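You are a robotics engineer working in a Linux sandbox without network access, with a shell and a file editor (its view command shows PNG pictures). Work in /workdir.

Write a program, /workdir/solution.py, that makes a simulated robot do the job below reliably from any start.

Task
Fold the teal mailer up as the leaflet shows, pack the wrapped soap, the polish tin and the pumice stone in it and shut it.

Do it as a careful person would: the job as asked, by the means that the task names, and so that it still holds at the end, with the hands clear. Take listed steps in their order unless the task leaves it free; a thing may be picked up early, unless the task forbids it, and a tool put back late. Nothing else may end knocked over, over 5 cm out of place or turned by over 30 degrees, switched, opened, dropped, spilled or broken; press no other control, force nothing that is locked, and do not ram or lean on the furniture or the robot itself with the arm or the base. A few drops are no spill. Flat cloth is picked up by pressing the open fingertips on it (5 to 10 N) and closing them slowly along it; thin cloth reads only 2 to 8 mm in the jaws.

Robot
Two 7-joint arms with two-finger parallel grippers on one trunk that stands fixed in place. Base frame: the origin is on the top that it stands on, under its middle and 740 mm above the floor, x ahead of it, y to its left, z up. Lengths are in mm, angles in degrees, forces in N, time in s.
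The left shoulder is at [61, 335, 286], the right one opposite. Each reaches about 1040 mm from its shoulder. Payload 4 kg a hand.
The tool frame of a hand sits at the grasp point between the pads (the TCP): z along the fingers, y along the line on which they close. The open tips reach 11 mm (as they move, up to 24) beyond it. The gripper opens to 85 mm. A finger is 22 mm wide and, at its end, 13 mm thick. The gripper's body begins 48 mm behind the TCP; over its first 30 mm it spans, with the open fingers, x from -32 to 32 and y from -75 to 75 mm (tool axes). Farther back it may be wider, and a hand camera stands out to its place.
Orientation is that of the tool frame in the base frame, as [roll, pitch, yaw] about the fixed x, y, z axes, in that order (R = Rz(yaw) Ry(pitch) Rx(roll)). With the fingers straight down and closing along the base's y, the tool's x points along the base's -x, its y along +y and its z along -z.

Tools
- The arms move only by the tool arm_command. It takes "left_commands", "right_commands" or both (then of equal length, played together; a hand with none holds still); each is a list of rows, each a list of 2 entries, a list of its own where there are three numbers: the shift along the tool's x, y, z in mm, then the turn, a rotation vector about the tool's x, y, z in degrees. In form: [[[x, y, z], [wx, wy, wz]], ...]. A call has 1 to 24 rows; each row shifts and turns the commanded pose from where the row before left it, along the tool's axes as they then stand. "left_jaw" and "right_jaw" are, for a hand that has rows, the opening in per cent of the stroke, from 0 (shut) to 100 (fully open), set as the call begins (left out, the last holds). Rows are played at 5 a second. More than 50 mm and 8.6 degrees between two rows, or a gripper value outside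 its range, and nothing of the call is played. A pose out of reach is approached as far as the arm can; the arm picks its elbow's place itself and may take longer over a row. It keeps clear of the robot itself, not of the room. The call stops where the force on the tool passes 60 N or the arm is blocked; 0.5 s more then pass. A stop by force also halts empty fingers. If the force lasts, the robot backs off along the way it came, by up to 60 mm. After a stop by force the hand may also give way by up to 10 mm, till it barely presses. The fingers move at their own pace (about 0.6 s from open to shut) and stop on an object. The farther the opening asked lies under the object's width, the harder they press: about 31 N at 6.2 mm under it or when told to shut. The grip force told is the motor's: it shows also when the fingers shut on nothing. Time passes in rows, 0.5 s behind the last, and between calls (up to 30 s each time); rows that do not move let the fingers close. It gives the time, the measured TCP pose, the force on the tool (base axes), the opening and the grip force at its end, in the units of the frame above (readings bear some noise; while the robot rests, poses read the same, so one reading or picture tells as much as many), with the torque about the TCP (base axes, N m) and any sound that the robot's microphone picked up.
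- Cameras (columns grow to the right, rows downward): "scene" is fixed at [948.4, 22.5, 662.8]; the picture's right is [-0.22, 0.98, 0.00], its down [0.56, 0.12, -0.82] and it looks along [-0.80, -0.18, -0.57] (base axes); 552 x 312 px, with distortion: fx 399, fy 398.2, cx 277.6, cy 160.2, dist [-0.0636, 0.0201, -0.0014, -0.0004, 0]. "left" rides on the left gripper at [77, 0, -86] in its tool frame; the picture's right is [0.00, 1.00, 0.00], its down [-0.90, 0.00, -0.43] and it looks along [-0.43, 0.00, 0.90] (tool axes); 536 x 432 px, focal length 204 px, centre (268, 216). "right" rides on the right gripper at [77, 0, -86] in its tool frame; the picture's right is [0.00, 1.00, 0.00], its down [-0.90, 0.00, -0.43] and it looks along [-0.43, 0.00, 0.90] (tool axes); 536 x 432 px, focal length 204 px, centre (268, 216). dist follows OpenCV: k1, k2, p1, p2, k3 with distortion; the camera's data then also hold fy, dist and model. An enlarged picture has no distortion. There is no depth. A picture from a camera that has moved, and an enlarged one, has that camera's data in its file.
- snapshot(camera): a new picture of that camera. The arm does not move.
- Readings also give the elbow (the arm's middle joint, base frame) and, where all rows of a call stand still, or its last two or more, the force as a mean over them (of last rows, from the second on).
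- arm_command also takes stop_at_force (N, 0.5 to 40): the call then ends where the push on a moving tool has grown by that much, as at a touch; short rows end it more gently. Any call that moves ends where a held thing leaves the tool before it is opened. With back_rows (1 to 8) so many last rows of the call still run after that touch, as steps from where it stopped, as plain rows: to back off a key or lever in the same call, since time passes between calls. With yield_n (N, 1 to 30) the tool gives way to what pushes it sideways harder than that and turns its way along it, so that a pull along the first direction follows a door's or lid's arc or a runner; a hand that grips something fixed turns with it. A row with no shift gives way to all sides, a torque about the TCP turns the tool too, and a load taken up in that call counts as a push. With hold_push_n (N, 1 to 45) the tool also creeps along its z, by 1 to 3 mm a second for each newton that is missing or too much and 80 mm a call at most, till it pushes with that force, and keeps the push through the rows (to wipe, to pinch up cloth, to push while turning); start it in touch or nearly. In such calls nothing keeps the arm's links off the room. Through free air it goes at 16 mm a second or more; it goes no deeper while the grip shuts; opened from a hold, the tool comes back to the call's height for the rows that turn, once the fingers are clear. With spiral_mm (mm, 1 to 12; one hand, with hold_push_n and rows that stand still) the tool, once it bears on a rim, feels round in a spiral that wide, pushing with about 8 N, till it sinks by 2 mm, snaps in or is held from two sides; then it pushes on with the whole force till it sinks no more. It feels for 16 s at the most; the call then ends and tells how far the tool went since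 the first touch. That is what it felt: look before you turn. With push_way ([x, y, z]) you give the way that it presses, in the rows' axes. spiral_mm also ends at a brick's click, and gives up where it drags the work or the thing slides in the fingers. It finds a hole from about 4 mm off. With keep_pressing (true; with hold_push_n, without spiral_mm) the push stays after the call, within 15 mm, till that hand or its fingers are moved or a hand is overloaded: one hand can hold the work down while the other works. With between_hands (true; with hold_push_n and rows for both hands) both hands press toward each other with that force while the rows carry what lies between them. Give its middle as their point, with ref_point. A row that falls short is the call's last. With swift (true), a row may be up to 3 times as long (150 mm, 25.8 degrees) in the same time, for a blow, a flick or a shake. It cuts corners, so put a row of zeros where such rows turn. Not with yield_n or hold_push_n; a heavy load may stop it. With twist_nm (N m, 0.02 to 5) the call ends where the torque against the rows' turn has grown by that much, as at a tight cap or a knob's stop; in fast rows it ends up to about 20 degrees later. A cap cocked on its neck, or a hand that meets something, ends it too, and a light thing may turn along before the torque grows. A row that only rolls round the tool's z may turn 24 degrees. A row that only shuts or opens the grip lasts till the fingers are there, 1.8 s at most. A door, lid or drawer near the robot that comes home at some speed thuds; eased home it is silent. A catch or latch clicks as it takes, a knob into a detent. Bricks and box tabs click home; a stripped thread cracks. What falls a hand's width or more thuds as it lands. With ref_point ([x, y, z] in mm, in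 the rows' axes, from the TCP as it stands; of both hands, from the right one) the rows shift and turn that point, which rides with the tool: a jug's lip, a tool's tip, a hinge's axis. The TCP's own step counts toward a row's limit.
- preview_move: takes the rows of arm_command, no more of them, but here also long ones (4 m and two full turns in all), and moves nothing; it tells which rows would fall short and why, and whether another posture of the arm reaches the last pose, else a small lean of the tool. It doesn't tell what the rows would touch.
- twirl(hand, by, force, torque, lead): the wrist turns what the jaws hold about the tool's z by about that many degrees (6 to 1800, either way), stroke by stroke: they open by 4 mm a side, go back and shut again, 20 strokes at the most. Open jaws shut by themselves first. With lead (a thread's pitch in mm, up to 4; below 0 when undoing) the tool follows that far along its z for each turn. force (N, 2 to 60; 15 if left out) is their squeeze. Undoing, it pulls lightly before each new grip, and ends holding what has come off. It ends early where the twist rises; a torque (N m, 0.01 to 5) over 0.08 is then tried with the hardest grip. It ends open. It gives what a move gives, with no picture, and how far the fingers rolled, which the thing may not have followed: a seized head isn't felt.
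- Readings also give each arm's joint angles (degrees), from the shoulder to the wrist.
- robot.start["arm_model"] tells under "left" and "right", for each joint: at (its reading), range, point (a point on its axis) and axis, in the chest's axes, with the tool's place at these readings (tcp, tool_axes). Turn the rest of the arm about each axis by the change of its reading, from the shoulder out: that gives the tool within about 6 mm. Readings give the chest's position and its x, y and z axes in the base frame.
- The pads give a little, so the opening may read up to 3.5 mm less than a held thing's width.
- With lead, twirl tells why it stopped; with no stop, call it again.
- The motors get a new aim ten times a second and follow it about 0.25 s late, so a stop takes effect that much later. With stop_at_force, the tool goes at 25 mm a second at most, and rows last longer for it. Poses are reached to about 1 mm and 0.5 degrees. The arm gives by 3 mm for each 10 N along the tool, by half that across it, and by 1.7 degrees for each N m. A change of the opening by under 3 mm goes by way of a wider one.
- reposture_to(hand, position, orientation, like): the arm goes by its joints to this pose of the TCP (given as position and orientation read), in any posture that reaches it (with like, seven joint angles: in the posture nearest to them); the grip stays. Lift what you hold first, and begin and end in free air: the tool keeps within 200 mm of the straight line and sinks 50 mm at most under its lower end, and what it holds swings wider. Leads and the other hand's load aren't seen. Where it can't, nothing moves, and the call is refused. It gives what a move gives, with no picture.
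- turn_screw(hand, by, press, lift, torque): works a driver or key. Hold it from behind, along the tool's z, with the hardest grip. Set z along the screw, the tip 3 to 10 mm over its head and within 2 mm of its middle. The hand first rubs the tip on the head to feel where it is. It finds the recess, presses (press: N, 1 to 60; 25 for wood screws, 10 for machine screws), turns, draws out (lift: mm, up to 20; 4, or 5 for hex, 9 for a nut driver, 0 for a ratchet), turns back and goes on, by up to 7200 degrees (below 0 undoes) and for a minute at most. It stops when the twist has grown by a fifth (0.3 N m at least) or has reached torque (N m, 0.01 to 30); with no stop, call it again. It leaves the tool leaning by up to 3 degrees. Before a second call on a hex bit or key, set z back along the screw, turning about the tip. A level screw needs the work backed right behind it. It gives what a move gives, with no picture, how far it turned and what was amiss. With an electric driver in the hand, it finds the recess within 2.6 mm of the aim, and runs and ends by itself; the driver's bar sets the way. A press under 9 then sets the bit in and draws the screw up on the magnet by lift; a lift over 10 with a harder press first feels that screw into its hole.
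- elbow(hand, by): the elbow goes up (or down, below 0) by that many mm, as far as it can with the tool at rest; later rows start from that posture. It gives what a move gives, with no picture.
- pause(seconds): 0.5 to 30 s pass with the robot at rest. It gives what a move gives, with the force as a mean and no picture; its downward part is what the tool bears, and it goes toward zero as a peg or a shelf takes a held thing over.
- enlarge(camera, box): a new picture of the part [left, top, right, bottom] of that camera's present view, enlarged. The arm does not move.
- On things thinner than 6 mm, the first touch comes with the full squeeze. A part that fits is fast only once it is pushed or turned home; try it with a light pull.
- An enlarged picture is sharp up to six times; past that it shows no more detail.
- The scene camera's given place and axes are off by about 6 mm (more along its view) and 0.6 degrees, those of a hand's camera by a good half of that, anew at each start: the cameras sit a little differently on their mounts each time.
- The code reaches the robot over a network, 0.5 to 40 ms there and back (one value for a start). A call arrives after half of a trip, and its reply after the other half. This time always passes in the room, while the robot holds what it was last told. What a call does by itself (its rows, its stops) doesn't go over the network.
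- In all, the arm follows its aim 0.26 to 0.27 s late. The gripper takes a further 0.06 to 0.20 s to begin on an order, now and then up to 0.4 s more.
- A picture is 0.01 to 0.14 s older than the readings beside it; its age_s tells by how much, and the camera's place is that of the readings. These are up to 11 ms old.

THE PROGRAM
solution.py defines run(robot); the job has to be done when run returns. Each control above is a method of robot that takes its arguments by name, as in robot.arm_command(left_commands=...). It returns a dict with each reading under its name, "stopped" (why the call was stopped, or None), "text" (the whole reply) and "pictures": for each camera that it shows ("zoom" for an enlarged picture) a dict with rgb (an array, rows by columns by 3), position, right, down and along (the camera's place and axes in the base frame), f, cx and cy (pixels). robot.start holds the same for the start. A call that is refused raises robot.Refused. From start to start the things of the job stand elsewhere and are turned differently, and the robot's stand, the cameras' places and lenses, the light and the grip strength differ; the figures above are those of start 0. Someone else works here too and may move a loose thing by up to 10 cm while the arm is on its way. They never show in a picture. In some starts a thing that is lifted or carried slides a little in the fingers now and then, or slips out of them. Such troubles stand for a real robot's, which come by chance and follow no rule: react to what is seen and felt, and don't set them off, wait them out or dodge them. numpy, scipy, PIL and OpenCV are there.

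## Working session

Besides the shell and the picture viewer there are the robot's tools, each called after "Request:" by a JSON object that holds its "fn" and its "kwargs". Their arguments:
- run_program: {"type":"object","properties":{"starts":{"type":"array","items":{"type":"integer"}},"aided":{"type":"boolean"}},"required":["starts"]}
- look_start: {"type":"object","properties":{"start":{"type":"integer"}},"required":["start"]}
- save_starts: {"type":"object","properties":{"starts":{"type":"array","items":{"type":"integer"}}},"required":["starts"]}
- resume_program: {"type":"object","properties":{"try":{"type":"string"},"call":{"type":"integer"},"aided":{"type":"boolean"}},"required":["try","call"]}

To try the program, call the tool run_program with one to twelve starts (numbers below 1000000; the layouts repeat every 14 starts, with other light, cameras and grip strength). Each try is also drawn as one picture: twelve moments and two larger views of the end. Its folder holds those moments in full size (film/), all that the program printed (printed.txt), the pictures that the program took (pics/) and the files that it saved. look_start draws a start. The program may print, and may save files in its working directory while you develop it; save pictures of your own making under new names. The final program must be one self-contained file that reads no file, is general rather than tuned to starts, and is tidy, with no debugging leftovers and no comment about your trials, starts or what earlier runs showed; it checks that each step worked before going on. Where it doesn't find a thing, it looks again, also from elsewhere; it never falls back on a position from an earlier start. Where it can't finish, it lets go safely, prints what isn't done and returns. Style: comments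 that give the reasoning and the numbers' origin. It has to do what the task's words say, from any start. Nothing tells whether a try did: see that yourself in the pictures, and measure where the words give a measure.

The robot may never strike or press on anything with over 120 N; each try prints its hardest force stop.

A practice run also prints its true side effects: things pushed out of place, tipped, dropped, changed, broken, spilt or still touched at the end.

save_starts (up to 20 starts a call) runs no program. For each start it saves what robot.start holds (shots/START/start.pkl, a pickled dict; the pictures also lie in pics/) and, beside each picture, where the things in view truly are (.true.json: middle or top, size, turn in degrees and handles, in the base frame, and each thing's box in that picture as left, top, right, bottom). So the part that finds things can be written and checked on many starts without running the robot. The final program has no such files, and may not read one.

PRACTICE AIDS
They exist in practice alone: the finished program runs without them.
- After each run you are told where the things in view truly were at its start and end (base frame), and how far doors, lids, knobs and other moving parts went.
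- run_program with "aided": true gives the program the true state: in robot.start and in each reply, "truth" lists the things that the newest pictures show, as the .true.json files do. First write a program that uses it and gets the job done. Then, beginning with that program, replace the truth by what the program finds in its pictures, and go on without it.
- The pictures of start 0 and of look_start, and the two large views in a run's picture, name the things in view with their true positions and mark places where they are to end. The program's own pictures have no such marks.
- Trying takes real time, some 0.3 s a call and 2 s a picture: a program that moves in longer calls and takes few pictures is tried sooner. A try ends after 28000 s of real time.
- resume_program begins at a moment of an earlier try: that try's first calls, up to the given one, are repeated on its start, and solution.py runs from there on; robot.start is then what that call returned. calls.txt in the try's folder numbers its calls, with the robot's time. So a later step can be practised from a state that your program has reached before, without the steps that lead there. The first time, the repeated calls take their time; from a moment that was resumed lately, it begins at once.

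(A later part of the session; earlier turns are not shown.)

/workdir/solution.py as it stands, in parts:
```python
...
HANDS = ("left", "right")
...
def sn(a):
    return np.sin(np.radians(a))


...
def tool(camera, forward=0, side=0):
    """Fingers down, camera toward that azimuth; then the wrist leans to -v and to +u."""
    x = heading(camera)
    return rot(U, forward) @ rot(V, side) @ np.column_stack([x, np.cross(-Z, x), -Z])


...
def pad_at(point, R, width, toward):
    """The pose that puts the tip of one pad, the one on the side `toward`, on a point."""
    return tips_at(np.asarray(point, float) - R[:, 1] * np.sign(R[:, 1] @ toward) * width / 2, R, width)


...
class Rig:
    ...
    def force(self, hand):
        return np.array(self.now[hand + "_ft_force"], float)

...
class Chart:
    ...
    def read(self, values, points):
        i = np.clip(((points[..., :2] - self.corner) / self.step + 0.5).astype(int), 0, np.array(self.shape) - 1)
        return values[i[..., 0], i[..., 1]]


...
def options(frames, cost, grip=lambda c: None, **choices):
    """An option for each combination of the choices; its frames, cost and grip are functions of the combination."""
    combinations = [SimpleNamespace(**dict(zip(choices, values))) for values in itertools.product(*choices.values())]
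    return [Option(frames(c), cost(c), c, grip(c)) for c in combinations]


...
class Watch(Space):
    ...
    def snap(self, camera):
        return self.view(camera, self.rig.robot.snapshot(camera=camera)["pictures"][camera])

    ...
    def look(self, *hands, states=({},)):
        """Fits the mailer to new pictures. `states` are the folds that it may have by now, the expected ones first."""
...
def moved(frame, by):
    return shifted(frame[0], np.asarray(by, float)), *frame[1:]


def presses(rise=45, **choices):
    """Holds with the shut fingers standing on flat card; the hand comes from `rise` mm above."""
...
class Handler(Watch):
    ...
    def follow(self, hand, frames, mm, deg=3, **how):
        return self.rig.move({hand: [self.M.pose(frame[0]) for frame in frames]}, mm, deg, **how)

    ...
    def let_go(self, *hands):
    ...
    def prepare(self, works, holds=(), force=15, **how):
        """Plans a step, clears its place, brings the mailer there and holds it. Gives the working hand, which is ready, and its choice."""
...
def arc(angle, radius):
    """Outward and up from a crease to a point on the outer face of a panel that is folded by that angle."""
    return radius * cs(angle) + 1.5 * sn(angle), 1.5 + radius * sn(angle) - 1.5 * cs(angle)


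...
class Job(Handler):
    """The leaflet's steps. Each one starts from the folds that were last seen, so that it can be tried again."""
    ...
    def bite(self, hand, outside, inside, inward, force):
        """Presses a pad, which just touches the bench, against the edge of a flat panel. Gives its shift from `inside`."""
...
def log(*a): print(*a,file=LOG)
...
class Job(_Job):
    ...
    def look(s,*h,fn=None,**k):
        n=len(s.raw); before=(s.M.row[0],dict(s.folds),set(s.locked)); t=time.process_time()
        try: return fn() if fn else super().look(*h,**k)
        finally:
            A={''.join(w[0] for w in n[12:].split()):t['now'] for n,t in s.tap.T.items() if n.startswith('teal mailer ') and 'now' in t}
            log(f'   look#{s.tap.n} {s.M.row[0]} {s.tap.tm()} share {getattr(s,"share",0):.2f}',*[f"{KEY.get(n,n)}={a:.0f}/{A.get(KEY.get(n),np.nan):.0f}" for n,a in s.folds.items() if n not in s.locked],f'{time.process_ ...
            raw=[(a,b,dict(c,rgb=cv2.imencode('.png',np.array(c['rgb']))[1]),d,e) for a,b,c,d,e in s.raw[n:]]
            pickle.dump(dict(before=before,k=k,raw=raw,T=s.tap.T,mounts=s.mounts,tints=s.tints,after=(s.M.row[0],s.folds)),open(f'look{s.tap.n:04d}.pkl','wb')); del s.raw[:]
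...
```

Request:
{"fn": "run_program", "kwargs": {"starts": [14,16,21], "aided": true}}

```text
start 14: the program ran to its end; ended at 1279 s after 983 calls; force stops 1, the hardest at 60 N; side effects: none; picture: runs/071_start14/film.png
truly, at the start (base frame, mm): teal mailer middle [135.0, -168.0, 2.0], turned 48.0 degrees; wrapped soap middle [358.0, 9.0, 9.0], turned 72.0 degrees; polish tin middle [112.0, 142.0, 9.0], turned 180.0 degrees; pumice stone middle [235.0, 158.0, 9.0], turned 82.0 degrees; heating element middle [388.0, 170.0, 68.0], turned 45.0 degrees; heating element middle [434.0, 216.0, 68.0], turned 45.0 degrees; terminal cap middle [487.0, 71.0, 13.0], turned 45.0 degrees; clamp bar middle [463.0, 136.0, 14.0], turned 45.0 degrees; terminal cap middle [526.0, 110.0, 13.0], turned 45.0 degrees; rod thermostat middle [350.0, 252.0, 79.0], turned 45.0 degrees; brass thumb nut middle [572.0, 156.0, 18.0], turned 45.0 degrees; anode seal middle [526.0, 202.0, 16.0], turned 45.0 degrees; anode rod middle [413.0, 308.0, 60.0], turned 45.0 degrees; teal mailer right inner wall middle [271.0, -19.0, 2.0], turned to 0.0 degrees (shut 90.0, open 0.0); heater flange middle [622.0, 291.0, 94.0], turned 45.0 degrees; teal mailer right wall top middle [248.0, -44.0, 2.0], turned to 0.0 degrees (shut 90.0, open 0.0)
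truly, at the end (base frame, mm): heating element middle [434.0, 216.0, 68.0], turned 45.0 degrees; heater flange middle [622.0, 291.0, 94.0], turned 45.0 degrees; brass thumb nut middle [572.0, 156.0, 18.0], turned 45.0 degrees; anode seal middle [526.0, 202.0, 16.0], turned 45.0 degrees; heating element middle [388.0, 170.0, 68.0], turned 45.0 degrees; anode rod middle [413.0, 308.0, 60.0], turned 45.0 degrees; rod thermostat middle [350.0, 252.0, 79.0], turned 45.0 degrees; terminal cap middle [526.0, 110.0, 13.0], turned 45.0 degrees; clamp bar middle [463.0, 136.0, 14.0], turned 45.0 degrees; terminal cap middle [487.0, 71.0, 13.0], turned 45.0 degrees; teal mailer left wall top middle [301.0, -124.0, 63.0], turned to 80.8 degrees (shut 90.0, open 0.0); teal mailer left front ear middle [332.0, -115.0, 31.0], turned to 89.8 degrees (shut 90.0, open 0.0); teal mailer left outer wall middle [302.0, -127.0, 32.0], turned to 89.6 degrees (shut 90.0, open 0.0); teal mailer left inner wall middle [300.0, -120.0, 34.0], turned to 98.4 degrees (shut 90.0, open 0.0); teal mailer left lid wing middle [297.0, -112.0, 38.0], turned to 100.4 degrees (shut 90.0, open 0.0); teal mailer front wall middle [328.0, -12.0, 32.0], turned to 89.1 degrees (shut 90.0, open 0.0)
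truly, parts that move: teal mailer right inner wall turns from 90 (shut) to 0 (open) degrees: 0 at the start, -0.1 to 123.5 on the way, 94.8 at the end; teal mailer right wall top turns from 90 (shut) to 0 (open) degrees: 0 at the start, -0.4 to 88 on the way, 84.3 at the end; teal mailer right outer wall turns from 90 (shut) to 0 (open) degrees: -0 at the start, -0.1 to 90.5 on the way, 89.6 at the end; teal mailer right front ear turns from 90 (shut) to 0 (open) degrees: -0 at the start, -60.1 to 164.7 on the way, 89.5 at the end; teal mailer front wall turns from 90 (shut) to 0 (open) degrees: 0 at the start, 0 to 155.4 on the way, 89.1 at the end; teal mailer back wall turns from 90 (shut) to 0 (open) degrees: -0 at the start, -0 to 153.2 on the way, 91.3 at the end; teal mailer right lid wing turns from 90 (shut) to 0 (open) degrees: 0 at the start, -1.3 to 172 on the way, 96.9 at the end; teal mailer lid turns from 90 (shut) to 0 (open) degrees: -0 at the start, -62.8 to 91.2 on the way, 91.1 at the end
Could not fold the front wall: stopped in row 15 (left hand): the force on the tool passed its limit at 60 N (the readings are from after the stop); the commanded pose is now the measured one
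Could not fold the tuck flap: a pose was out of reach
calls 983 pics 188 t 1279 cpu 130

start 16: the program ran to its end; ended at 358 s after 335 calls; force stops 1, the hardest at 60 N; side effects: none; picture: runs/071_start16/film.png
truly, at the start (base frame, mm): teal mailer middle [203.0, -388.0, 2.0], turned 98.0 degrees; wrapped soap middle [284.0, -67.0, 9.0], turned 178.0 degrees; teal mailer inside top [199.0, -388.0, 3.0], turned 98.0 degrees; polish tin middle [112.0, -52.0, 9.0], turned -25.0 degrees; terminal cap middle [295.0, 95.0, 13.0], turned 90.0 degrees; ball finial middle [298.0, -738.0, 17.0], turned 90.0 degrees; tall peg middle [225.0, -738.0, 59.0], turned 90.0 degrees; heating element middle [155.0, 95.0, 68.0], turned 90.0 degrees; terminal cap middle [295.0, 150.0, 13.0], turned 90.0 degrees; clamp bar middle [232.0, 123.0, 14.0], turned 90.0 degrees; teal mailer right front ear middle [270.0, -252.0, 2.0], turned to -0.0 degrees (shut 90.0, open 0.0); teal mailer left front ear middle [306.0, -499.0, 2.0], turned to -0.0 degrees (shut 90.0, open 0.0); ball finial middle [298.0, -798.0, 17.0], turned 90.0 degrees; tall peg middle [225.0, -795.0, 59.0], turned 90.0 degrees; teal mailer right inner wall middle [174.0, -189.0, 2.0], turned to 0.0 degrees (shut 90.0, open 0.0); teal mailer left inner wall middle [232.0, -587.0, 2.0], turned to 0.0 degrees (shut 90.0, open 0.0)
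truly, at the end (base frame, mm): teal mailer middle [219.0, -372.0, 2.0], turned 101.0 degrees; wrapped soap middle [284.0, -67.0, 9.0], turned 178.0 degrees; teal mailer inside top [215.0, -373.0, 3.0], turned 101.0 degrees; polish tin middle [112.0, -52.0, 9.0], turned -25.0 degrees; pumice stone middle [38.0, -148.0, 9.0], turned -81.0 degrees; heating element middle [155.0, 95.0, 68.0], turned 90.0 degrees; heating element middle [155.0, 160.0, 68.0], turned 90.0 degrees; rod thermostat middle [70.0, 125.0, 79.0], turned 90.0 degrees; terminal cap middle [295.0, 95.0, 13.0], turned 90.0 degrees; clamp bar middle [232.0, 123.0, 14.0], turned 90.0 degrees; teal mailer left front ear middle [328.0, -478.0, 4.0], turned to -0.0 degrees (shut 90.0, open 0.0); teal mailer front wall middle [304.0, -355.0, 4.0], turned to 5.6 degrees (shut 90.0, open 0.0); terminal cap middle [295.0, 150.0, 13.0], turned 90.0 degrees; brass thumb nut middle [295.0, 215.0, 18.0], turned 90.0 degrees; teal mailer left outer wall middle [246.0, -504.0, 2.0], turned to 0.5 degrees (shut 90.0, open 0.0); anode seal middle [230.0, 215.0, 16.0], turned 90.0 degrees
truly, parts that move: teal mailer right front ear turns from 90 (shut) to 0 (open) degrees: -0 at the start, -0 to -0 on the way, -0 at the end; teal mailer left front ear turns from 90 (shut) to 0 (open) degrees: -0 at the start, -0 to -0 on the way, -0 at the end; teal mailer right inner wall turns from 90 (shut) to 0 (open) degrees: 0 at the start, -0.1 to 0 on the way, -0.1 at the end; teal mailer left inner wall turns from 90 (shut) to 0 (open) degrees: 0 at the start, -0.1 to 0 on the way, -0.1 at the end; teal mailer right outer wall turns from 90 (shut) to 0 (open) degrees: -0 at the start, -0 to 0.4 on the way, 0.3 at the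 end; teal mailer right wall top turns from 90 (shut) to 0 (open) degrees: 0 at the start, -0.2 to 0 on the way, -0.2 at the end; teal mailer front wall turns from 90 (shut) to 0 (open) degrees: 0 at the start, 0 to 5.6 on the way, 5.6 at the end; teal mailer right back ear turns from 90 (shut) to 0 (open) degrees: 0 at the start, 0 to 0 on the way, 0 at the end
Could not lift the front wall: it did not hold
Could not lift the front wall: it did not hold
Could not lift the front wall: it did not hold
Could not lift the front wall: stopped in row 5 (right hand): the force on the tool passed its limit at 60 N (the readings are from after the stop); the commanded pose is now the measured one
Not done: lift the front wall, fold the front wall, raise the back wall, fold the back wall, fold the first front ear, fold the first back ear, roll the first side wall, fold the second front ear, fold the second back ear, roll the second side wall, pack the wrapped soap, push the wrapped soap aside, pack the polish tin, push the polish tin aside, pack the pumice stone, fold the first wing, fold the second wing, fold the tuck flap, shut the lid
calls 335 pics 58 t 358 cpu 49

start 21: the program ran to its end; ended at 1186 s after 902 calls; force stops 0; side effects: none; picture: runs/071_start21/film.png
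truly, at the start (base frame, mm): teal mailer middle [165.0, -195.0, 2.0], turned 46.0 degrees; wrapped soap middle [381.0, 53.0, 9.0], turned 139.0 degrees; polish tin middle [139.0, 210.0, 9.0], turned 126.0 degrees; pumice stone middle [242.0, 47.0, 9.0], turned -80.0 degrees; heating element middle [388.0, 170.0, 68.0], turned 45.0 degrees; heating element middle [434.0, 216.0, 68.0], turned 45.0 degrees; rod thermostat middle [350.0, 252.0, 79.0], turned 45.0 degrees; clamp bar middle [463.0, 136.0, 14.0], turned 45.0 degrees; terminal cap middle [487.0, 71.0, 13.0], turned 45.0 degrees; terminal cap middle [526.0, 110.0, 13.0], turned 45.0 degrees; anode rod middle [413.0, 308.0, 60.0], turned 45.0 degrees; brass thumb nut middle [572.0, 156.0, 18.0], turned 45.0 degrees; anode seal middle [526.0, 202.0, 16.0], turned 45.0 degrees; heater flange middle [622.0, 291.0, 94.0], turned 45.0 degrees; teal mailer right front ear middle [314.0, -165.0, 2.0], turned to -0.0 degrees (shut 90.0, open 0.0); teal mailer right inner wall middle [306.0, -51.0, 2.0], turned to 0.0 degrees (shut 90.0, open 0.0)
truly, at the end (base frame, mm): rod thermostat middle [350.0, 252.0, 79.0], turned 45.0 degrees; anode rod middle [413.0, 308.0, 60.0], turned 45.0 degrees; heating element middle [434.0, 216.0, 68.0], turned 45.0 degrees; heating element middle [388.0, 170.0, 68.0], turned 45.0 degrees; heater flange middle [622.0, 291.0, 94.0], turned 45.0 degrees; heater flange leaflet middle [357.0, 555.0, 133.0], turned 45.0 degrees; anode seal middle [526.0, 202.0, 16.0], turned 45.0 degrees; clamp bar middle [463.0, 136.0, 14.0], turned 45.0 degrees; teal mailer right front ear middle [342.0, -77.0, 31.0], turned to 89.9 degrees (shut 90.0, open 0.0); teal mailer right wall top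 middle [350.0, -45.0, 63.0], turned to 85.0 degrees (shut 90.0, open 0.0); terminal cap middle [487.0, 71.0, 13.0], turned 45.0 degrees; teal mailer right outer wall middle [353.0, -46.0, 32.0], turned to 89.6 degrees (shut 90.0, open 0.0); teal mailer right inner wall middle [346.0, -45.0, 33.0], turned to 94.3 degrees (shut 90.0, open 0.0); teal mailer right lid wing middle [340.0, -42.0, 38.0], turned to 95.8 degrees (shut 90.0, open 0.0); flange cover middle [668.0, 521.0, 37.0], turned 45.0 degrees; teal mailer front wall middle [239.0, -77.0, 32.0], turned to 88.6 degrees (shut 90.0, open 0.0)
truly, parts that move: teal mailer right front ear turns from 90 (shut) to 0 (open) degrees: -0 at the start, -19 to 166.3 on the way, 89.9 at the end; teal mailer right inner wall turns from 90 (shut) to 0 (open) degrees: 0 at the start, 0 to 119.7 on the way, 94.3 at the end; teal mailer right outer wall turns from 90 (shut) to 0 (open) degrees: 0 at the start, -1.7 to 90.5 on the way, 89.6 at the end; teal mailer right wall top turns from 90 (shut) to 0 (open) degrees: 0 at the start, -0.1 to 87.8 on the way, 85 at the end; teal mailer right back ear turns from 90 (shut) to 0 (open) degrees: 0 at the start, -46.8 to 166.5 on the way, 90 at the end; teal mailer front wall turns from 90 (shut) to 0 (open) degrees: -0 at the start, -0 to 143.2 on the way, 88.6 at the end; teal mailer back wall turns from 90 (shut) to 0 (open) degrees: -0 at the start, -0 to 119.9 on the way, 91.3 at the end; teal mailer right lid wing turns from 90 (shut) to 0 (open) degrees: 0 at the start, 0 to 172 on the way, 95.8 at the end
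Could not fold the second wing: a pose was out of reach
calls 902 pics 175 t 1186 cpu 138
```

```bash
cd /workdir; cat /tmp/all1.txt | grep -v "^   slack" | cut -c1-170; ./sm 071_start14 071_start21; W=150 ./lg 071_start16 2 5 | grep -v "bear\|withdraw\|elbow" | head -90
```

```text
== layout 13 [ 270. -368.   89.]
      !! slack left -8 take 1283
      !! slack left -12 raise_back 1639
  raise the back wall    2.42 r 32s stone->[-50, -590]  soap->[90, -610] h tin->[310, 10] carryR(0.2)->[293, -219, 60]
  fold the back wall     2.13 l 3s carryR(-0.1)->[254, -242, 30]
  cpu 93 robot 689
== layout 6 [ 164. -127.   28.]
  raise the back wall    1.36 r 25s  soap->[190, 250] carryL(0.7)->[225, -161, 30] carryR(0.2)->[208, -178, -15]
  cpu 110 robot 659
== layout 1 [217. -78.  75.]
  lift the front wall    3.98 r 4s
      !! slack left -14 take 1283
      !! slack left -12 raise_back 1639
  cpu 76 robot 597
== layout 3 [266. -64.  79.]
  lift the front wall    3.13 r 4s
      !! slack left -14 take 1283
      !! slack left -15 raise_back 1639
  pack the polish tin    0.41 r 3s h tin->[270, 270]
  cpu 72 robot 561
== layout 4 [242. -51.  87.]
  lift the front wall    2.69 r 3s
  cpu 69 robot 531
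== layout 2 [ 203. -387.   98.]
  lift the front wall    2.00 l 4s
NO WAY left from [ -30. -130.  122.] -135 to [ 249. -310.  105.] -82 [ 0.  0. -1.] partner [ 192. -822.  270.] [ 0.  0. -1.] None [ 202.7 -387.4   98. ]
NO WAY left from [ -30. -130.  122.] -135 to [ 249. -310.  105.] -82 [ 0.  0. -1.] partner [ 192. -822.  270.] [ 0.  0. -1.] None [ 202.7 -387.4   98. ]
  raise the back wall    3.35 r 44s  soap->[-30, -610] h tin->[90, -610] stone->[170, -70] stone->[-30, -130] carryL(0.2)->[315, -195, 75] NOWAYl:hover NOWAYl:hover carry
  cpu 98 robot 730
== layout 7 [ 166. -194.   46.]
  fold the front wall    2.14 r 6s carryL(0.2)->[226, -179, 46]
  raise the back wall    0.91 r 31s NOWAYl:make_way NOWAYl:make_way NOWAYl:make_way  soap->[70, 150] stone->[230, 170] carryR(0.2)->[244, -143, 0]
  fold the first wing    2.02 l 4s
  cpu 122 robot 676
== layout 0 [ 136. -167.   48.]
  fold the front wall    1.68 r 24s  soap->[150, 230] carryL(0.2)->[196, -137, 48]
  raise the back wall    1.18 r 33s h tin->[70, 170] carryL(0.7)->[266, -198, 15] carryR(0.2)->[195, -195, -15]
  cpu 131 robot 674
== layout 8 [213. -69. 106.]
  lift the front wall    2.64 l 4s
      !! slack left -11 take 1283
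      !! slack left -9 raise_back 1639
  cpu 67 robot 596
== layout 9 [245. -46.  99.]
  lift the front wall    3.20 l 4s
      !! slack left -15 take 1283
      !! slack left -13 raise_back 1639
  cpu 59 robot 580
## 071_start14
3 fold the front wall :: FAILED stopped in row 15 (left hand): the force on the tool passed its limit at 60 N (the readings are from after the stop); the commanded pose is now the measured o
20 fold the tuck flap :: FAILED a pose was out of reach
   packed (' soap', [54.0, 7.0], [12.0], -270) ('h tin', [-53.0, 7.0], [12.0], -3) ('stone', [1.0, 9.0], [12.0], -90)
## 071_start21
18 fold the second wing :: FAILED a pose was out of reach
   packed (' soap', [55.0, 5.0], [12.0], -271) ('h tin', [-54.0, 4.0], [12.0], 61) ('stone', [1.0, 7.0], [12.0], -271)
=== 2 lift the front wall call 53 t 40 cpu 6
 plan 1.98 at [ 203.3 -388.5 98.6] stay left [u=-40 cam=180 sid=15 for=5] hold [u=-45 v=29 cam=-90 for=-15 sid=-30] 3.4s
 look#59 [ 203.7 -389.5 98.5] [2,1],-0.5 share 0.94 0.1s
60 53s take R[-44,32,23] F[1,1,0] w0.0 [2,1],-0.5 
61 54s take R[-44,32,9] F[0,0,4] w0.0 [2,1],-0.5 
 look#69 [ 203.5 -389.5 98.5] [2,0],-0.5 share 0.91 0.1s
70 60s fold_front L[-41,-99,5] F[0,0,2] w48.5 (rF[-4,4,43]) [2,0],-0.5 
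71 62s bite L[-41,-99,5] F[-1,0,2] w48.5 (rF[-4,4,43]) [2,0],-0.5 
72 64s bite L[-39,-92,5] F[-2,-6,2] w49.7 (rF[-4,4,43]) [2,0],-0.5 
73 65s bite L[-40,-91,5] F[-1,-9,2] w50.3 (rF[-4,4,43]) OFF[0,-9,1]M[0.0,-0.27,-0.07] left joints allow a turn about the tool's z of: [170.0,-200.0] [
74 66s bite L[-40,-91,5] F[-3,-12,1] w51.1 (rF[-4,5,43]) OFF[0,-12,1]M[0.02,-0.28,-0.1] left joints allow a turn about the tool's z of: [170.0,-200.0]
75 68s bite L[-39,-91,5] F[-1,-11,0] w51.1 (rF[-3,4,43]) OFF[0,-13,2]M[0.02,-0.27,-0.08] left joints allow a turn about the tool's z of: [170.0,-200.0
76 69s bite L[-39,-91,5] F[1,-13,3] w51.3 (rF[-3,3,43]) OFF[0,-14,2]M[0.03,-0.32,-0.09] left joints allow a turn about the tool's z of: [170.0,-200.0]
77 74s fold_front L[-40,-64,37] F[0,0,0] w48.3 (rF[-2,4,42]) [3,2],0.5 
78 75s fold_front L[-40,-97,11] F[1,0,-1] w48.3 (rF[-3,3,44]) [3,2],0.5 
79 79s fold_front L[-39,-56,45] F[0,1,0] w48.3 (rF[-3,3,43]) [3,2],0.5 
80 82s fold_front L[-39,-56,45] F[0,0,1] w48.3 R[-43,32,6] F[-3,4,43] w0.0 [3,2],0.5 
81 85s fold_front L[-39,-94,83] F[-1,0,0] w48.3 (rF[-4,3,44]) [3,2],0.5 
82 86s let_go R[-44,31,36] F[0,1,1] w0.0 [3,2],0.5 
 look#84 [ 201.7 -389.2 99.3] [2,0],-0.3 share 0.92 fw=1/1 0.1s
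FAILED it did not hold
 look#127 [ 201.7 -387.9 99.4] [1,1],-0.4 share 0.96 fw=0/1 5.4s
=== 3 lift the front wall call 127 t 121 cpu 15
 plan 2.39 at [ 201.7 -387.9 99.4] stay left [u=-40 cam=180 sid=15 for=5] hold [u=-45 v=29 cam=-90 for=-15 sid=-30] 3.7s
 look#133 [ 202.1 -388.8 99.4] [2,1],-0.4 share 0.94 fw=0/1 0.2s
134 136s take R[-44,29,23] F[0,0,0] w0.0 [2,1],-0.4 
135 137s take R[-43,29,9] F[1,0,2] w0.0 [2,1],-0.4 
 look#143 [ 202. -389.3 99.3] [2,1],-0.3 share 0.90 fw=1/1 0.2s
144 144s fold_front L[-41,-99,6] F[0,0,2] w48.3 (rF[-2,2,45]) [2,1],-0.3 
145 146s bite L[-41,-99,6] F[0,0,3] w48.3 (rF[-3,3,46]) [2,1],-0.3 
146 147s bite L[-40,-92,6] F[1,-5,2] w49.5 (rF[-3,1,45]) [2,1],-0.3 
147 149s bite L[-39,-91,5] F[-1,-8,1] w50.4 (rF[-3,2,44]) OFF[0,-9,1]M[0.04,-0.23,-0.05] left joints allow a turn about the tool's z of: [170.0,-200.0
148 150s bite L[-39,-91,5] F[-1,-11,2] w50.7 (rF[-3,2,46]) OFF[0,-12,1]M[0.0,-0.31,-0.09] left joints allow a turn about the tool's z of: [170.0,-200.
149 151s bite L[-40,-91,5] F[0,-12,3] w51.2 (rF[-3,2,45]) OFF[0,-14,1]M[0.06,-0.3,-0.07] left joints allow a turn about the tool's z of: [170.0,-200.0
150 153s bite L[-39,-91,5] F[-1,-13,0] w51.2 (rF[-3,2,45]) OFF[1,-15,1]M[0.03,-0.35,-0.11] left joints allow a turn about the tool's z of: [170.0,-200
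151 158s fold_front L[-41,-64,37] F[1,1,0] w48.5 (rF[-2,2,46]) [3,2],0.7 
152 160s fold_front L[-40,-96,10] F[0,0,0] w48.5 (rF[-3,2,46]) [3,2],0.7 
153 163s fold_front L[-39,-57,44] F[1,0,-1] w48.5 (rF[-3,3,45]) [3,2],0.7 
154 167s fold_front L[-39,-57,44] F[0,0,0] w48.5 R[-43,29,6] F[-3,1,45] w0.0 [3,2],0.7 
155 169s fold_front L[-39,-93,82] F[0,0,0] w48.5 (rF[-2,2,45]) [3,2],0.7 
156 171s let_go R[-44,28,35] F[1,-1,1] w0.0 [2,2],0.7 
 look#158 [ 200.5 -389.5 99.9] [2,0],0.1 share 0.91 fw=1/1 0.1s
FAILED it did not hold
 look#200 [ 200.4 -387.8 100. ] [0,0],-0.0 share 0.96 fw=1/1 7.6s
=== 4 lift the front wall call 200 t 205 cpu 27
 plan 2.64 at [ 200.4 -387.8 100. ] stay left [u=-40 cam=180 sid=15 for=25] hold [u=-45 v=29 cam=90 for=0 sid=-30] 4.8s
 look#209 [ 201.1 -388.9 100. ] [1,1],0.0 share 0.92 fw=1/1 0.1s
210 228s take R[-44,30,21] F[0,0,0] w0.0 [1,1],0.0 
211 230s take R[-44,31,7] F[1,0,-1] w0.0 [1,1],0.0 
 look#220 [ 200.6 -389.5 100. ] [3,0],0.0 share 0.90 fw=2/1 0.1s
221 238s fold_front L[-41,-98,6] F[2,-1,2] w48.5 (rF[-3,3,42]) [3,0],0.0 
222 239s bite L[-41,-98,6] F[2,1,3] w48.5 (rF[-2,4,41]) [3,0],0.0 
223 241s bite L[-41,-92,5] F[0,-5,3] w49.6 (rF[-3,3,42]) [3,0],0.0 
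224 242s bite L[-41,-92,5] F[-2,-7,2] w50.0 (rF[-3,4,41]) OFF[-1,-9,1]M[-0.03,-0.22,-0.11] left joints allow a turn about the tool's z of: [170.0,-200
225 244s bite L[-41,-91,5] F[-3,-10,2] w50.4 (rF[-3,3,41]) OFF[-1,-12,1]M[0.0,-0.28,-0.13] left joints allow a turn about the tool's z of: [170.0,-200
226 245s bite L[-41,-91,5] F[-1,-11,2] w50.8 (rF[-3,4,41]) OFF[-1,-14,1]M[0.04,-0.36,-0.07] left joints allow a turn about the tool's z of: [170.0,-20
227 247s bite L[-41,-91,5] F[-2,-13,2] w51.5 (rF[-3,4,41]) OFF[-1,-16,1]M[0.05,-0.37,-0.11] left joints allow a turn about the tool's z of: [170.0,-20
228 252s fold_front L[-40,-63,39] F[0,0,1] w48.5 (rF[-3,5,41]) [3,1],0.0 fw=4 
229 254s fold_front L[-39,-94,8] F[0,0,0] w48.5 (rF[-3,4,42]) [3,1],0.0 
230 258s fold_front L[-40,-58,52] F[0,0,0] w48.5 (rF[-3,4,41]) [3,1],0.0 fw=6 
231 261s fold_front L[-40,-58,52] F[-1,0,0] w48.5 R[-43,30,4] F[-2,3,40] w0.0 [3,1],0.0 
232 264s fold_front L[-41,-91,83] F[0,1,0] w48.5 (rF[-3,5,40]) [3,1],0.0 
233 266s let_go R[-44,29,35] F[-1,0,0] w0.0 [3,1],0.0 
 look#235 [ 199.9 -389.3 100.3] [2,0],-0.3 share 0.93 fw=3/6 0.1s
FAILED it did not hold
 look#276 [ 199.8 -387.4 100.5] [1,1],-0.5 share 0.95 fw=5/6 5.4s
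=== 5 lift the front wall call 276 t 298 cpu 38
 plan 2.82 at [ 229.8 -372.4 100.5] right [u=40 cam=180 sid=0 for=25] hold [u=70 v=29 cam=-90 for=0 sid=30] 4.2s
 look#281 [ 200.3 -388.8 100.3] [2,1],-0.3 share 0.94 fw=4/6 0.1s
282 310s take R[-59,0,22] F[0,0,0] w0.0 [2,1],-0.3 
283 312s take R[-60,1,7] F[0,0,0] w0.0 [2,1],-0.3 
287 315s bring R[-46,-30,6] F[1,0,6] w0.0 [13,-21],0.7 STOP stopped in row 5 (right hand): the force on the tool passed its limit at 60 N (the reading
FAILED stopped in row 5 (right hand): the force on the tool passed its limit at 60 N (the readings are from after the stop)
289 317s let_go R[-46,-29,48] F[0,0,0] w0.0 [13,-21],0.7 
 look#328 [ 219.8 -372.8 101.9] [1,1],-0.9 share 0.96 fw=5/6 5.9s
```

```bash
cd /workdir && cat > dev/x1.py <<'E'

def fold_front(self,last):
    rig=self.rig
    def pad(c, angle, radius=None):
        out, up = arc(angle, radius or np.interp(angle, (0, 60, 120), (55, 46, 45)))
        R = tool(c.camera, c.fw, c.side)
        up += 11 * abs(sn(c.side)) - np.interp(angle, (0, 10), (1, 0))
        return pad_at((c.u, -56.5 - out, up), R, 48, -V), 48, {"front": angle}
    def frames(c):
        outside = pad(c, 0, 66)
        return [moved(outside, 25 * Z), outside] + [pad(c, a) for a in (8,15,30,45,60)]
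    works = options(frames, lambda c: abs(c.side) / 20, u=(-70, -40, 40, 70), camera=(0, 180), side=(0, -15, 15), fw=(5,))
    holds = presses(u=(-70, -45, -20, 20, 45, 70), v=[29], camera=(-90, -45, -135, 0, 180, 90), forward=(0, -15), side=(0, -15, 15, -30, 30))
    for F,HF,fw in ((13,44,5),(18,52,5),(23,52,5),(18,52,3.7),(13,44,3.7)):
        hand, c = self.prepare(works, holds, HF, give=0, spacing=50); c.fw=fw
        log('#### bite',F,HF,fw)
        self.follow(hand, frames(c)[:2], 6)
        off = self.bite(hand, pad(c, 0, 66), pad(c, 0, 54), V, F)
        off = off + V*max(0,(F+rig.force(hand)@self.M.R@V))*.9
        self.follow(hand, [moved(pad(c, 0, 54), off)]*3, 2.2)
        for a in (3,6,9,12,15):
            self.follow(hand, [moved(pad(c, a, 54), off)], 2.2); self.snap(hand)
        self.follow(hand, [pad(c, 12, 64), moved(pad(c, 6, 66),25*Z)], 8); self.look(hand)
    self.let_go(*HANDS); raise SystemExit
Job.fold_front=fold_front
_r2=run
def run(robot):
    try: _r2(robot)
    except SystemExit: pass
E
./b 071_start16 2 && cat dev/x1.py >> solution.py
```

```text
runs/071_start16 call 53
builtls: cannot access 'runs/071_start16_start*': No such file or directory
```

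Request:
{"fn": "resume_program", "kwargs": {"try": "071_start16", "call": 53, "aided": true}}

```text
start 16: the program ran to its end; ended at 170 s after 149 calls; force stops 0; side effects: none; picture: runs/072_start16/film.png
truly, at the start (base frame, mm): teal mailer middle [203.0, -388.0, 2.0], turned 98.0 degrees; wrapped soap middle [284.0, -67.0, 9.0], turned 178.0 degrees; teal mailer inside top [199.0, -388.0, 3.0], turned 98.0 degrees; polish tin middle [112.0, -52.0, 9.0], turned -25.0 degrees; terminal cap middle [295.0, 95.0, 13.0], turned 90.0 degrees; ball finial middle [298.0, -738.0, 17.0], turned 90.0 degrees; tall peg middle [225.0, -738.0, 59.0], turned 90.0 degrees; heating element middle [155.0, 95.0, 68.0], turned 90.0 degrees; terminal cap middle [295.0, 150.0, 13.0], turned 90.0 degrees; clamp bar middle [232.0, 123.0, 14.0], turned 90.0 degrees; teal mailer right front ear middle [270.0, -252.0, 2.0], turned to -0.0 degrees (shut 90.0, open 0.0); teal mailer left front ear middle [306.0, -499.0, 2.0], turned to -0.0 degrees (shut 90.0, open 0.0); ball finial middle [298.0, -798.0, 17.0], turned 90.0 degrees; tall peg middle [225.0, -795.0, 59.0], turned 90.0 degrees; teal mailer right inner wall middle [174.0, -189.0, 2.0], turned to 0.0 degrees (shut 90.0, open 0.0); teal mailer left inner wall middle [232.0, -587.0, 2.0], turned to 0.0 degrees (shut 90.0, open 0.0)
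truly, at the end (base frame, mm): teal mailer middle [192.0, -387.0, 2.0], turned 103.0 degrees; wrapped soap middle [284.0, -67.0, 9.0], turned 178.0 degrees; teal mailer inside top [188.0, -388.0, 3.0], turned 103.0 degrees; polish tin middle [112.0, -52.0, 9.0], turned -25.0 degrees; pumice stone middle [38.0, -148.0, 9.0], turned -81.0 degrees; teal mailer front wall middle [277.0, -367.0, 2.0], turned to 0.1 degrees (shut 90.0, open 0.0); teal mailer left outer wall middle [223.0, -517.0, 2.0], turned to 0.1 degrees (shut 90.0, open 0.0); teal mailer back wall middle [107.0, -406.0, 2.0], turned to 0.0 degrees (shut 90.0, open 0.0); teal mailer left front ear middle [304.0, -489.0, 2.0], turned to 0.0 degrees (shut 90.0, open 0.0); teal mailer left back ear middle [137.0, -528.0, 2.0], turned to 0.1 degrees (shut 90.0, open 0.0); teal mailer left wall top middle [230.0, -550.0, 2.0], turned to -0.0 degrees (shut 90.0, open 0.0); teal mailer left inner wall middle [238.0, -583.0, 2.0], turned to -0.0 degrees (shut 90.0, open 0.0); teal mailer left lid wing middle [50.0, -537.0, 2.0], turned to 0.0 degrees (shut 90.0, open 0.0); teal mailer lid middle [24.0, -426.0, 2.0], turned to -0.0 degrees (shut 90.0, open 0.0); teal mailer right front ear middle [247.0, -246.0, 2.0], turned to 0.0 degrees (shut 90.0, open 0.0); teal mailer right back ear middle [80.0, -284.0, 2.0], turned to 0.0 degrees (shut 90.0, open 0.0)
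truly, parts that move: teal mailer right front ear turns from 90 (shut) to 0 (open) degrees: -0 at the start, -0 to -0 on the way, 0 at the end; teal mailer left front ear turns from 90 (shut) to 0 (open) degrees: -0 at the start, -0 to -0 on the way, 0 at the end; teal mailer right inner wall turns from 90 (shut) to 0 (open) degrees: 0 at the start, 0 to 0 on the way, 0 at the end; teal mailer left inner wall turns from 90 (shut) to 0 (open) degrees: 0 at the start, 0 to 0 on the way, -0 at the end; teal mailer right outer wall turns from 90 (shut) to 0 (open) degrees: -0 at the start, -0 to -0 on the way, 0 at the end; teal mailer right wall top turns from 90 (shut) to 0 (open) degrees: 0 at the start, 0 to 0 on the way, 0 at the end; teal mailer front wall turns from 90 (shut) to 0 (open) degrees: 0 at the start, 0 to 12.8 on the way, 0.1 at the end; teal mailer right back ear turns from 90 (shut) to 0 (open) degrees: 0 at the start, 0 to 0 on the way, 0 at the end
calls 202 pics 47 t 170 cpu 12
```

```bash
cd /workdir && grep -v "bear\|elbow\|take\|look\|plan\|travel\|settle" runs/072_start16/log.txt | sed 's/M\[[-0-9., ]*\] left joints[^|]*\] / /; s/  */ /g' | cut -c1-130
```

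```text
=== 2 lift the front wall call 53 t 0 cpu 1
#### bite 13 44 5
70 55s fold_front L[-40,-99,6] F[-1,0,2] w48.2 (rF[-3,4,46]) dM=[2, 0],-0.5 
71 56s bite L[-40,-99,6] F[-1,0,3] w48.2 (rF[-4,4,46]) dM=[2, 0],-0.5 
72 58s bite L[-39,-92,6] F[0,-4,3] w49.4 (rF[-4,3,46]) dM=[2, 0],-0.5 
73 59s bite L[-40,-92,5] F[-2,-8,2] w50.0 (rF[-4,4,46]) OFF[0, -9, 1] dM=[2, 0],-0.5 
74 61s bite L[-40,-91,5] F[-3,-10,2] w51.0 (rF[-3,4,46]) OFF[0, -12, 1] dM=[2, 0],-0.5 
75 62s bite L[-39,-91,5] F[-3,-13,3] w51.2 (rF[-4,3,47]) OFF[1, -14, 1] dM=[2, 0],-0.5 
76 64s bite L[-39,-90,5] F[-2,-14,3] w51.2 (rF[-5,4,46]) OFF[1, -15, 1] dM=[2, 1],-0.5 
77 65s fold_front L[-39,-90,5] F[-1,-15,3] w51.5 (rF[-3,4,48]) OFF[1, -16, 1] dM=[2, 1],-0.5 
78 66s fold_front L[-38,-90,5] F[-2,-14,0] w50.9 (rF[-4,3,46]) OFF[2, -16, -2] dM=[3, 1],0.5 
80 67s fold_front L[-37,-90,8] F[-1,-15,0] w50.9 (rF[-4,5,46]) OFF[2, -15, -2] dM=[3, 1],0.5 fw=3 
82 68s fold_front L[-37,-90,11] F[-1,-14,0] w50.9 (rF[-3,4,46]) OFF[2, -16, -3] dM=[3, 2],0.5 fw=5 
84 69s fold_front L[-37,-89,14] F[-1,-13,-1] w50.9 (rF[-4,4,47]) OFF[3, -15, -2] dM=[3, 2],0.5 fw=8 
86 70s fold_front L[-37,-89,16] F[-1,-13,-1] w50.9 (rF[-5,4,46]) OFF[3, -16, -3] dM=[3, 2],0.5 fw=10 
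88 72s fold_front L[-40,-99,35] F[0,-2,0] w48.4 (rF[-3,4,46]) dM=[3, 2],0.5 fw=0 
#### bite 18 52 5
98 78s fold_front L[-40,-98,6] F[1,0,3] w48.4 (rF[-4,4,51]) dM=[2, 0],-0.4 
99 79s bite L[-40,-98,6] F[0,-1,3] w48.4 (rF[-2,5,51]) dM=[2, 0],-0.4 
100 81s bite L[-40,-92,5] F[-2,-6,1] w49.6 (rF[-2,4,52]) dM=[2, 0],-0.4 
101 82s bite L[-40,-92,5] F[-2,-9,2] w50.5 (rF[-3,5,51]) OFF[0, -9, 1] dM=[2, 0],-0.4 
102 84s bite L[-40,-91,5] F[0,-11,2] w50.6 (rF[-4,4,52]) OFF[0, -12, 1] dM=[2, 0],-0.4 
103 85s bite L[-39,-91,5] F[-2,-13,1] w51.1 (rF[-4,4,52]) OFF[1, -15, 1] dM=[3, 1],-0.4 
104 86s bite L[-39,-90,5] F[-1,-16,2] w52.1 (rF[-4,4,52]) OFF[1, -18, 2] dM=[3, 1],0.6 
105 88s fold_front L[-38,-89,5] F[-1,-19,2] w52.4 (rF[-2,5,51]) OFF[2, -21, 2] dM=[3, 2],0.6 
106 88s fold_front L[-38,-89,5] F[-2,-19,0] w52.4 (rF[-3,4,52]) OFF[2, -21, -1] dM=[3, 2],0.6 
108 89s fold_front L[-38,-89,9] F[0,-17,0] w52.4 (rF[-3,4,52]) OFF[2, -21, -1] dM=[3, 2],0.6 fw=4 
110 90s fold_front L[-38,-88,12] F[0,-18,0] w52.4 (rF[-3,4,52]) OFF[2, -20, -1] dM=[3, 2],0.6 fw=6 
112 91s fold_front L[-38,-88,14] F[0,-19,-1] w52.4 (rF[-3,4,52]) OFF[2, -20, -1] dM=[3, 2],0.6 fw=9 
114 92s fold_front L[-37,-87,16] F[0,-18,1] w52.4 (rF[-2,4,52]) OFF[2, -20, -2] dM=[3, 2],0.6 fw=11 
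116 94s fold_front L[-39,-98,36] F[-1,0,0] w48.5 (rF[-3,1,51]) dM=[3, 2],0.6 fw=0 
#### bite 23 52 5
124 99s fold_front L[-40,-98,6] F[1,0,4] w48.5 (rF[-3,2,51]) dM=[2, 0],-0.4 
125 100s bite L[-40,-98,6] F[1,-1,3] w48.5 (rF[-3,1,51]) dM=[2, 0],-0.4 
126 102s bite L[-41,-92,6] F[-3,-5,2] w49.7 (rF[-4,1,52]) dM=[2, 0],-0.4 
127 103s bite L[-41,-92,5] F[-1,-8,2] w49.9 (rF[-4,1,52]) OFF[-1, -9, 1] dM=[2, 0],-0.4 
128 105s bite L[-41,-91,5] F[-2,-10,2] w50.9 (rF[-3,3,52]) OFF[-1, -12, 1] dM=[2, 0],-0.4 
129 107s bite L[-40,-91,5] F[-1,-13,2] w51.0 (rF[-4,3,52]) OFF[-1, -15, 1] dM=[2, 0],-0.4 
130 108s bite L[-40,-90,5] F[-2,-16,2] w52.0 (rF[-3,2,52]) OFF[0, -18, 1] dM=[2, 0],-0.4 
131 110s fold_front L[-39,-88,5] F[-1,-23,3] w53.3 (rF[-3,1,52]) OFF[1, -26, 1] dM=[3, 2],0.6 
132 111s fold_front L[-37,-87,5] F[1,-21,1] w53.3 (rF[-3,3,52]) OFF[3, -25, -2] dM=[4, 4],1.6 
134 112s fold_front L[-37,-87,7] F[4,-21,2] w52.9 (rF[-3,3,53]) OFF[3, -24, -3] dM=[4, 4],1.6 fw=2 
136 113s fold_front L[-37,-86,12] F[1,-20,1] w52.9 (rF[-3,3,52]) OFF[3, -25, -1] dM=[4, 4],1.6 fw=7 
138 114s fold_front L[-37,-86,15] F[3,-20,0] w52.9 (rF[-3,3,52]) OFF[3, -24, -1] dM=[4, 4],1.6 fw=10 
140 115s fold_front L[-37,-85,18] F[2,-20,1] w52.9 (rF[-3,2,51]) OFF[3, -24, -1] dM=[4, 5],1.6 fw=13 
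142 117s fold_front L[-40,-99,36] F[-1,0,0] w48.5 (rF[-3,2,51]) dM=[4, 5],1.6 fw=-0 
#### bite 18 52 3.7
150 121s fold_front L[-39,-98,5] F[1,0,4] w48.5 (rF[-3,2,52]) dM=[3, 1],-0.0 
151 123s bite L[-39,-98,5] F[1,0,4] w48.5 (rF[-3,3,52]) dM=[3, 1],-0.0 
152 124s bite L[-40,-92,5] F[-2,-5,1] w49.7 (rF[-3,3,52]) dM=[3, 1],-0.0 
153 126s bite L[-40,-92,5] F[-3,-8,2] w50.1 (rF[-3,2,51]) OFF[0, -9, 1] dM=[3, 1],-0.0 
154 128s bite L[-40,-92,5] F[-2,-12,2] w50.2 (rF[-3,3,51]) OFF[0, -13, 1] dM=[3, 1],-0.0 
155 129s bite L[-40,-91,4] F[0,-15,3] w50.2 (rF[-3,4,52]) OFF[0, -16, 1] dM=[3, 1],-0.0 
156 130s bite L[-40,-91,5] F[-1,-16,1] w50.7 (rF[-3,2,52]) OFF[0, -18, 1] dM=[3, 1],-0.0 
157 132s fold_front L[-40,-91,5] F[0,-19,3] w51.2 (rF[-3,2,52]) OFF[0, -21, 1] dM=[3, 1],-0.0 
158 133s fold_front L[-39,-90,5] F[0,0,1] w47.0 (rF[-3,3,9]) dM=[2, 5],1.0 STOP stopped in row 2 (left hand): the held thing left 
159 134s fold_front R[-45,27,6] F[-6,13,57] w0.0 OFF[0, 3, 15]M[-0.11, 0.54, -0.05] right joints allow a turn about the tool's z o
160 137s fold_front L[-39,-87,5] F[1,-15,0] w51.1 (rF[-6,15,57]) OFF[1, -17, -1] dM=[2, 4],-0.0 
162 138s fold_front L[-39,-88,8] F[1,-15,0] w50.9 (rF[-5,15,57]) OFF[1, -18, -1] dM=[2, 4],-0.0 fw=3 
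164 139s fold_front L[-39,-87,11] F[0,-17,-1] w51.6 (rF[-6,14,58]) OFF[1, -17, -1] dM=[2, 4],-0.0 fw=6 
166 140s fold_front L[-39,-86,15] F[0,-15,0] w51.6 (rF[-6,13,57]) OFF[1, -17, -1] dM=[2, 4],1.0 fw=9 
168 141s fold_front L[-39,-86,17] F[0,-16,0] w51.6 (rF[-6,14,57]) OFF[1, -17, -1] dM=[2, 4],1.0 fw=11 
170 143s fold_front L[-39,-99,35] F[1,0,1] w47.7 (rF[-6,13,58]) dM=[2, 5],1.0 fw=-0 
#### bite 13 44 3.7
179 148s fold_front L[-41,-99,5] F[2,0,3] w48.2 (rF[-6,11,44]) dM=[3, 0],0.2 
180 150s bite L[-41,-99,5] F[1,1,3] w48.2 (rF[-5,11,46]) dM=[3, 0],0.2 
181 152s bite L[-40,-92,5] F[-1,-5,3] w49.1 (rF[-5,10,45]) dM=[3, 0],0.2 
182 153s bite L[-40,-92,5] F[-2,-9,1] w49.5 (rF[-5,10,45]) OFF[0, -9, 1] dM=[3, 1],0.2 
183 154s bite L[-40,-91,5] F[-1,-10,2] w50.1 (rF[-5,11,45]) OFF[0, -12, 1] dM=[3, 1],0.2 
184 156s bite L[-40,-91,5] F[-1,-12,2] w50.1 (rF[-5,11,45]) OFF[0, -14, 1] dM=[3, 1],0.2 
185 157s bite L[-40,-91,5] F[-3,-14,2] w50.6 (rF[-5,11,45]) OFF[0, -15, 1] dM=[3, 1],0.2 
186 158s fold_front L[-40,-91,5] F[-1,-13,1] w50.6 (rF[-5,11,45]) OFF[0, -15, 1] dM=[3, 1],0.2 
187 159s fold_front L[-40,-92,5] F[0,-2,1] w48.1 (rF[-1,2,8]) dM=[3, 1],0.2 STOP stopped in row 2 (left hand): the held thing left
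188 160s fold_front R[-45,24,6] F[-2,13,42] w0.0 OFF[0, 3, 12]M[-0.01, 0.52, 0.15] right joints allow a turn about the tool's z of
189 163s fold_front L[-40,-90,8] F[2,-15,0] w50.9 (rF[-2,13,42]) OFF[0, -14, 1] dM=[3, 1],0.2 fw=3 
191 164s fold_front L[-40,-90,9] F[1,-15,1] w50.9 (rF[-1,12,42]) OFF[0, -14, 0] dM=[3, 2],0.2 fw=4 
193 165s fold_front L[-40,-90,12] F[0,-15,0] w50.9 (rF[-2,13,41]) OFF[0, -14, -1] dM=[3, 2],0.2 fw=7 
195 166s fold_front L[-40,-89,15] F[0,-14,0] w50.9 (rF[-1,12,41]) OFF[0, -14, 0] dM=[3, 2],0.2 fw=10 
197 167s fold_front L[-40,-88,18] F[1,-14,-1] w50.9 (rF[-1,13,41]) OFF[0, -14, 0] dM=[3, 2],0.2 fw=13 
199 169s fold_front L[-41,-98,37] F[0,1,0] w47.7 (rF[-2,13,41]) dM=[3, 2],0.2 fw=-0 
202 170s let_go R[-47,19,37] F[0,0,0] w0.0 dM=[2, -2],-0.1 
```

```bash
cd /workdir && python3 - <<'E'
s=open('dev/x1.py').read()
s=s.replace("((13,44,5),(18,52,5),(23,52,5),(18,52,3.7),(13,44,3.7))","((5,44,6),(8,44,6),(13,44,6))").replace("(3,6,9,12,15)","range(3,40 if F>10 else 18,3)").replace("self.snap(hand)\n","self.snap(hand)\n            if a>8 and rig.force(hand)@self.M.R@V>-2.5: break\n")
open('dev/x1.py','w').write(s)
E
./b 071_start16 2 2>/dev/null && cat dev/x1.py >> solution.py
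```

```text
runs/071_start16 call 53
built
```

Request:
{"fn": "resume_program", "kwargs": {"try": "071_start16", "call": 53, "aided": true}}

```text
start 16: the program ran to its end; ended at 111 s after 88 calls; force stops 0; side effects: none; picture: runs/073_start16/film.png
truly, at the start (base frame, mm): teal mailer middle [203.0, -388.0, 2.0], turned 98.0 degrees; wrapped soap middle [284.0, -67.0, 9.0], turned 178.0 degrees; teal mailer inside top [199.0, -388.0, 3.0], turned 98.0 degrees; polish tin middle [112.0, -52.0, 9.0], turned -25.0 degrees; terminal cap middle [295.0, 95.0, 13.0], turned 90.0 degrees; ball finial middle [298.0, -738.0, 17.0], turned 90.0 degrees; tall peg middle [225.0, -738.0, 59.0], turned 90.0 degrees; heating element middle [155.0, 95.0, 68.0], turned 90.0 degrees; terminal cap middle [295.0, 150.0, 13.0], turned 90.0 degrees; clamp bar middle [232.0, 123.0, 14.0], turned 90.0 degrees; teal mailer right front ear middle [270.0, -252.0, 2.0], turned to -0.0 degrees (shut 90.0, open 0.0); teal mailer left front ear middle [306.0, -499.0, 2.0], turned to -0.0 degrees (shut 90.0, open 0.0); ball finial middle [298.0, -798.0, 17.0], turned 90.0 degrees; tall peg middle [225.0, -795.0, 59.0], turned 90.0 degrees; teal mailer right inner wall middle [174.0, -189.0, 2.0], turned to 0.0 degrees (shut 90.0, open 0.0); teal mailer left inner wall middle [232.0, -587.0, 2.0], turned to 0.0 degrees (shut 90.0, open 0.0)
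truly, at the end (base frame, mm): teal mailer middle [201.0, -387.0, 2.0], turned 99.0 degrees; wrapped soap middle [284.0, -67.0, 9.0], turned 178.0 degrees; teal mailer inside top [197.0, -388.0, 3.0], turned 99.0 degrees; polish tin middle [112.0, -52.0, 9.0], turned -25.0 degrees; pumice stone middle [38.0, -148.0, 9.0], turned -81.0 degrees; teal mailer front wall middle [287.0, -373.0, 2.0], turned to -0.0 degrees (shut 90.0, open 0.0); teal mailer back wall middle [115.0, -401.0, 2.0], turned to 0.0 degrees (shut 90.0, open 0.0); teal mailer left outer wall middle [223.0, -519.0, 2.0], turned to 0.0 degrees (shut 90.0, open 0.0); teal mailer left back ear middle [137.0, -524.0, 2.0], turned to 0.0 degrees (shut 90.0, open 0.0); teal mailer left front ear middle [306.0, -496.0, 2.0], turned to 0.0 degrees (shut 90.0, open 0.0); teal mailer left wall top middle [228.0, -553.0, 2.0], turned to -0.0 degrees (shut 90.0, open 0.0); teal mailer left inner wall middle [233.0, -585.0, 2.0], turned to -0.0 degrees (shut 90.0, open 0.0); teal mailer left lid wing middle [49.0, -528.0, 2.0], turned to 0.0 degrees (shut 90.0, open 0.0); teal mailer lid middle [31.0, -415.0, 2.0], turned to -0.0 degrees (shut 90.0, open 0.0); teal mailer right front ear middle [265.0, -250.0, 2.0], turned to -0.0 degrees (shut 90.0, open 0.0); teal mailer right back ear middle [96.0, -278.0, 2.0], turned to 0.0 degrees (shut 90.0, open 0.0)
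truly, parts that move: teal mailer right front ear turns from 90 (shut) to 0 (open) degrees: -0 at the start, -0 to -0 on the way, -0 at the end; teal mailer left front ear turns from 90 (shut) to 0 (open) degrees: -0 at the start, -0 to -0 on the way, 0 at the end; teal mailer right inner wall turns from 90 (shut) to 0 (open) degrees: 0 at the start, 0 to 0 on the way, 0 at the end; teal mailer left inner wall turns from 90 (shut) to 0 (open) degrees: 0 at the start, 0 to 0 on the way, -0 at the end; teal mailer front wall turns from 90 (shut) to 0 (open) degrees: 0 at the start, 0 to 12.3 on the way, -0 at the end; teal mailer back wall turns from 90 (shut) to 0 (open) degrees: -0 at the start, -0 to 0.1 on the way, 0 at the end; teal mailer right outer wall turns from 90 (shut) to 0 (open) degrees: -0 at the start, -0 to -0 on the way, 0 at the end; teal mailer left outer wall turns from 90 (shut) to 0 (open) degrees: -0 at the start, -0 to -0 on the way, 0 at the end
calls 141 pics 31 t 111 cpu 10
```

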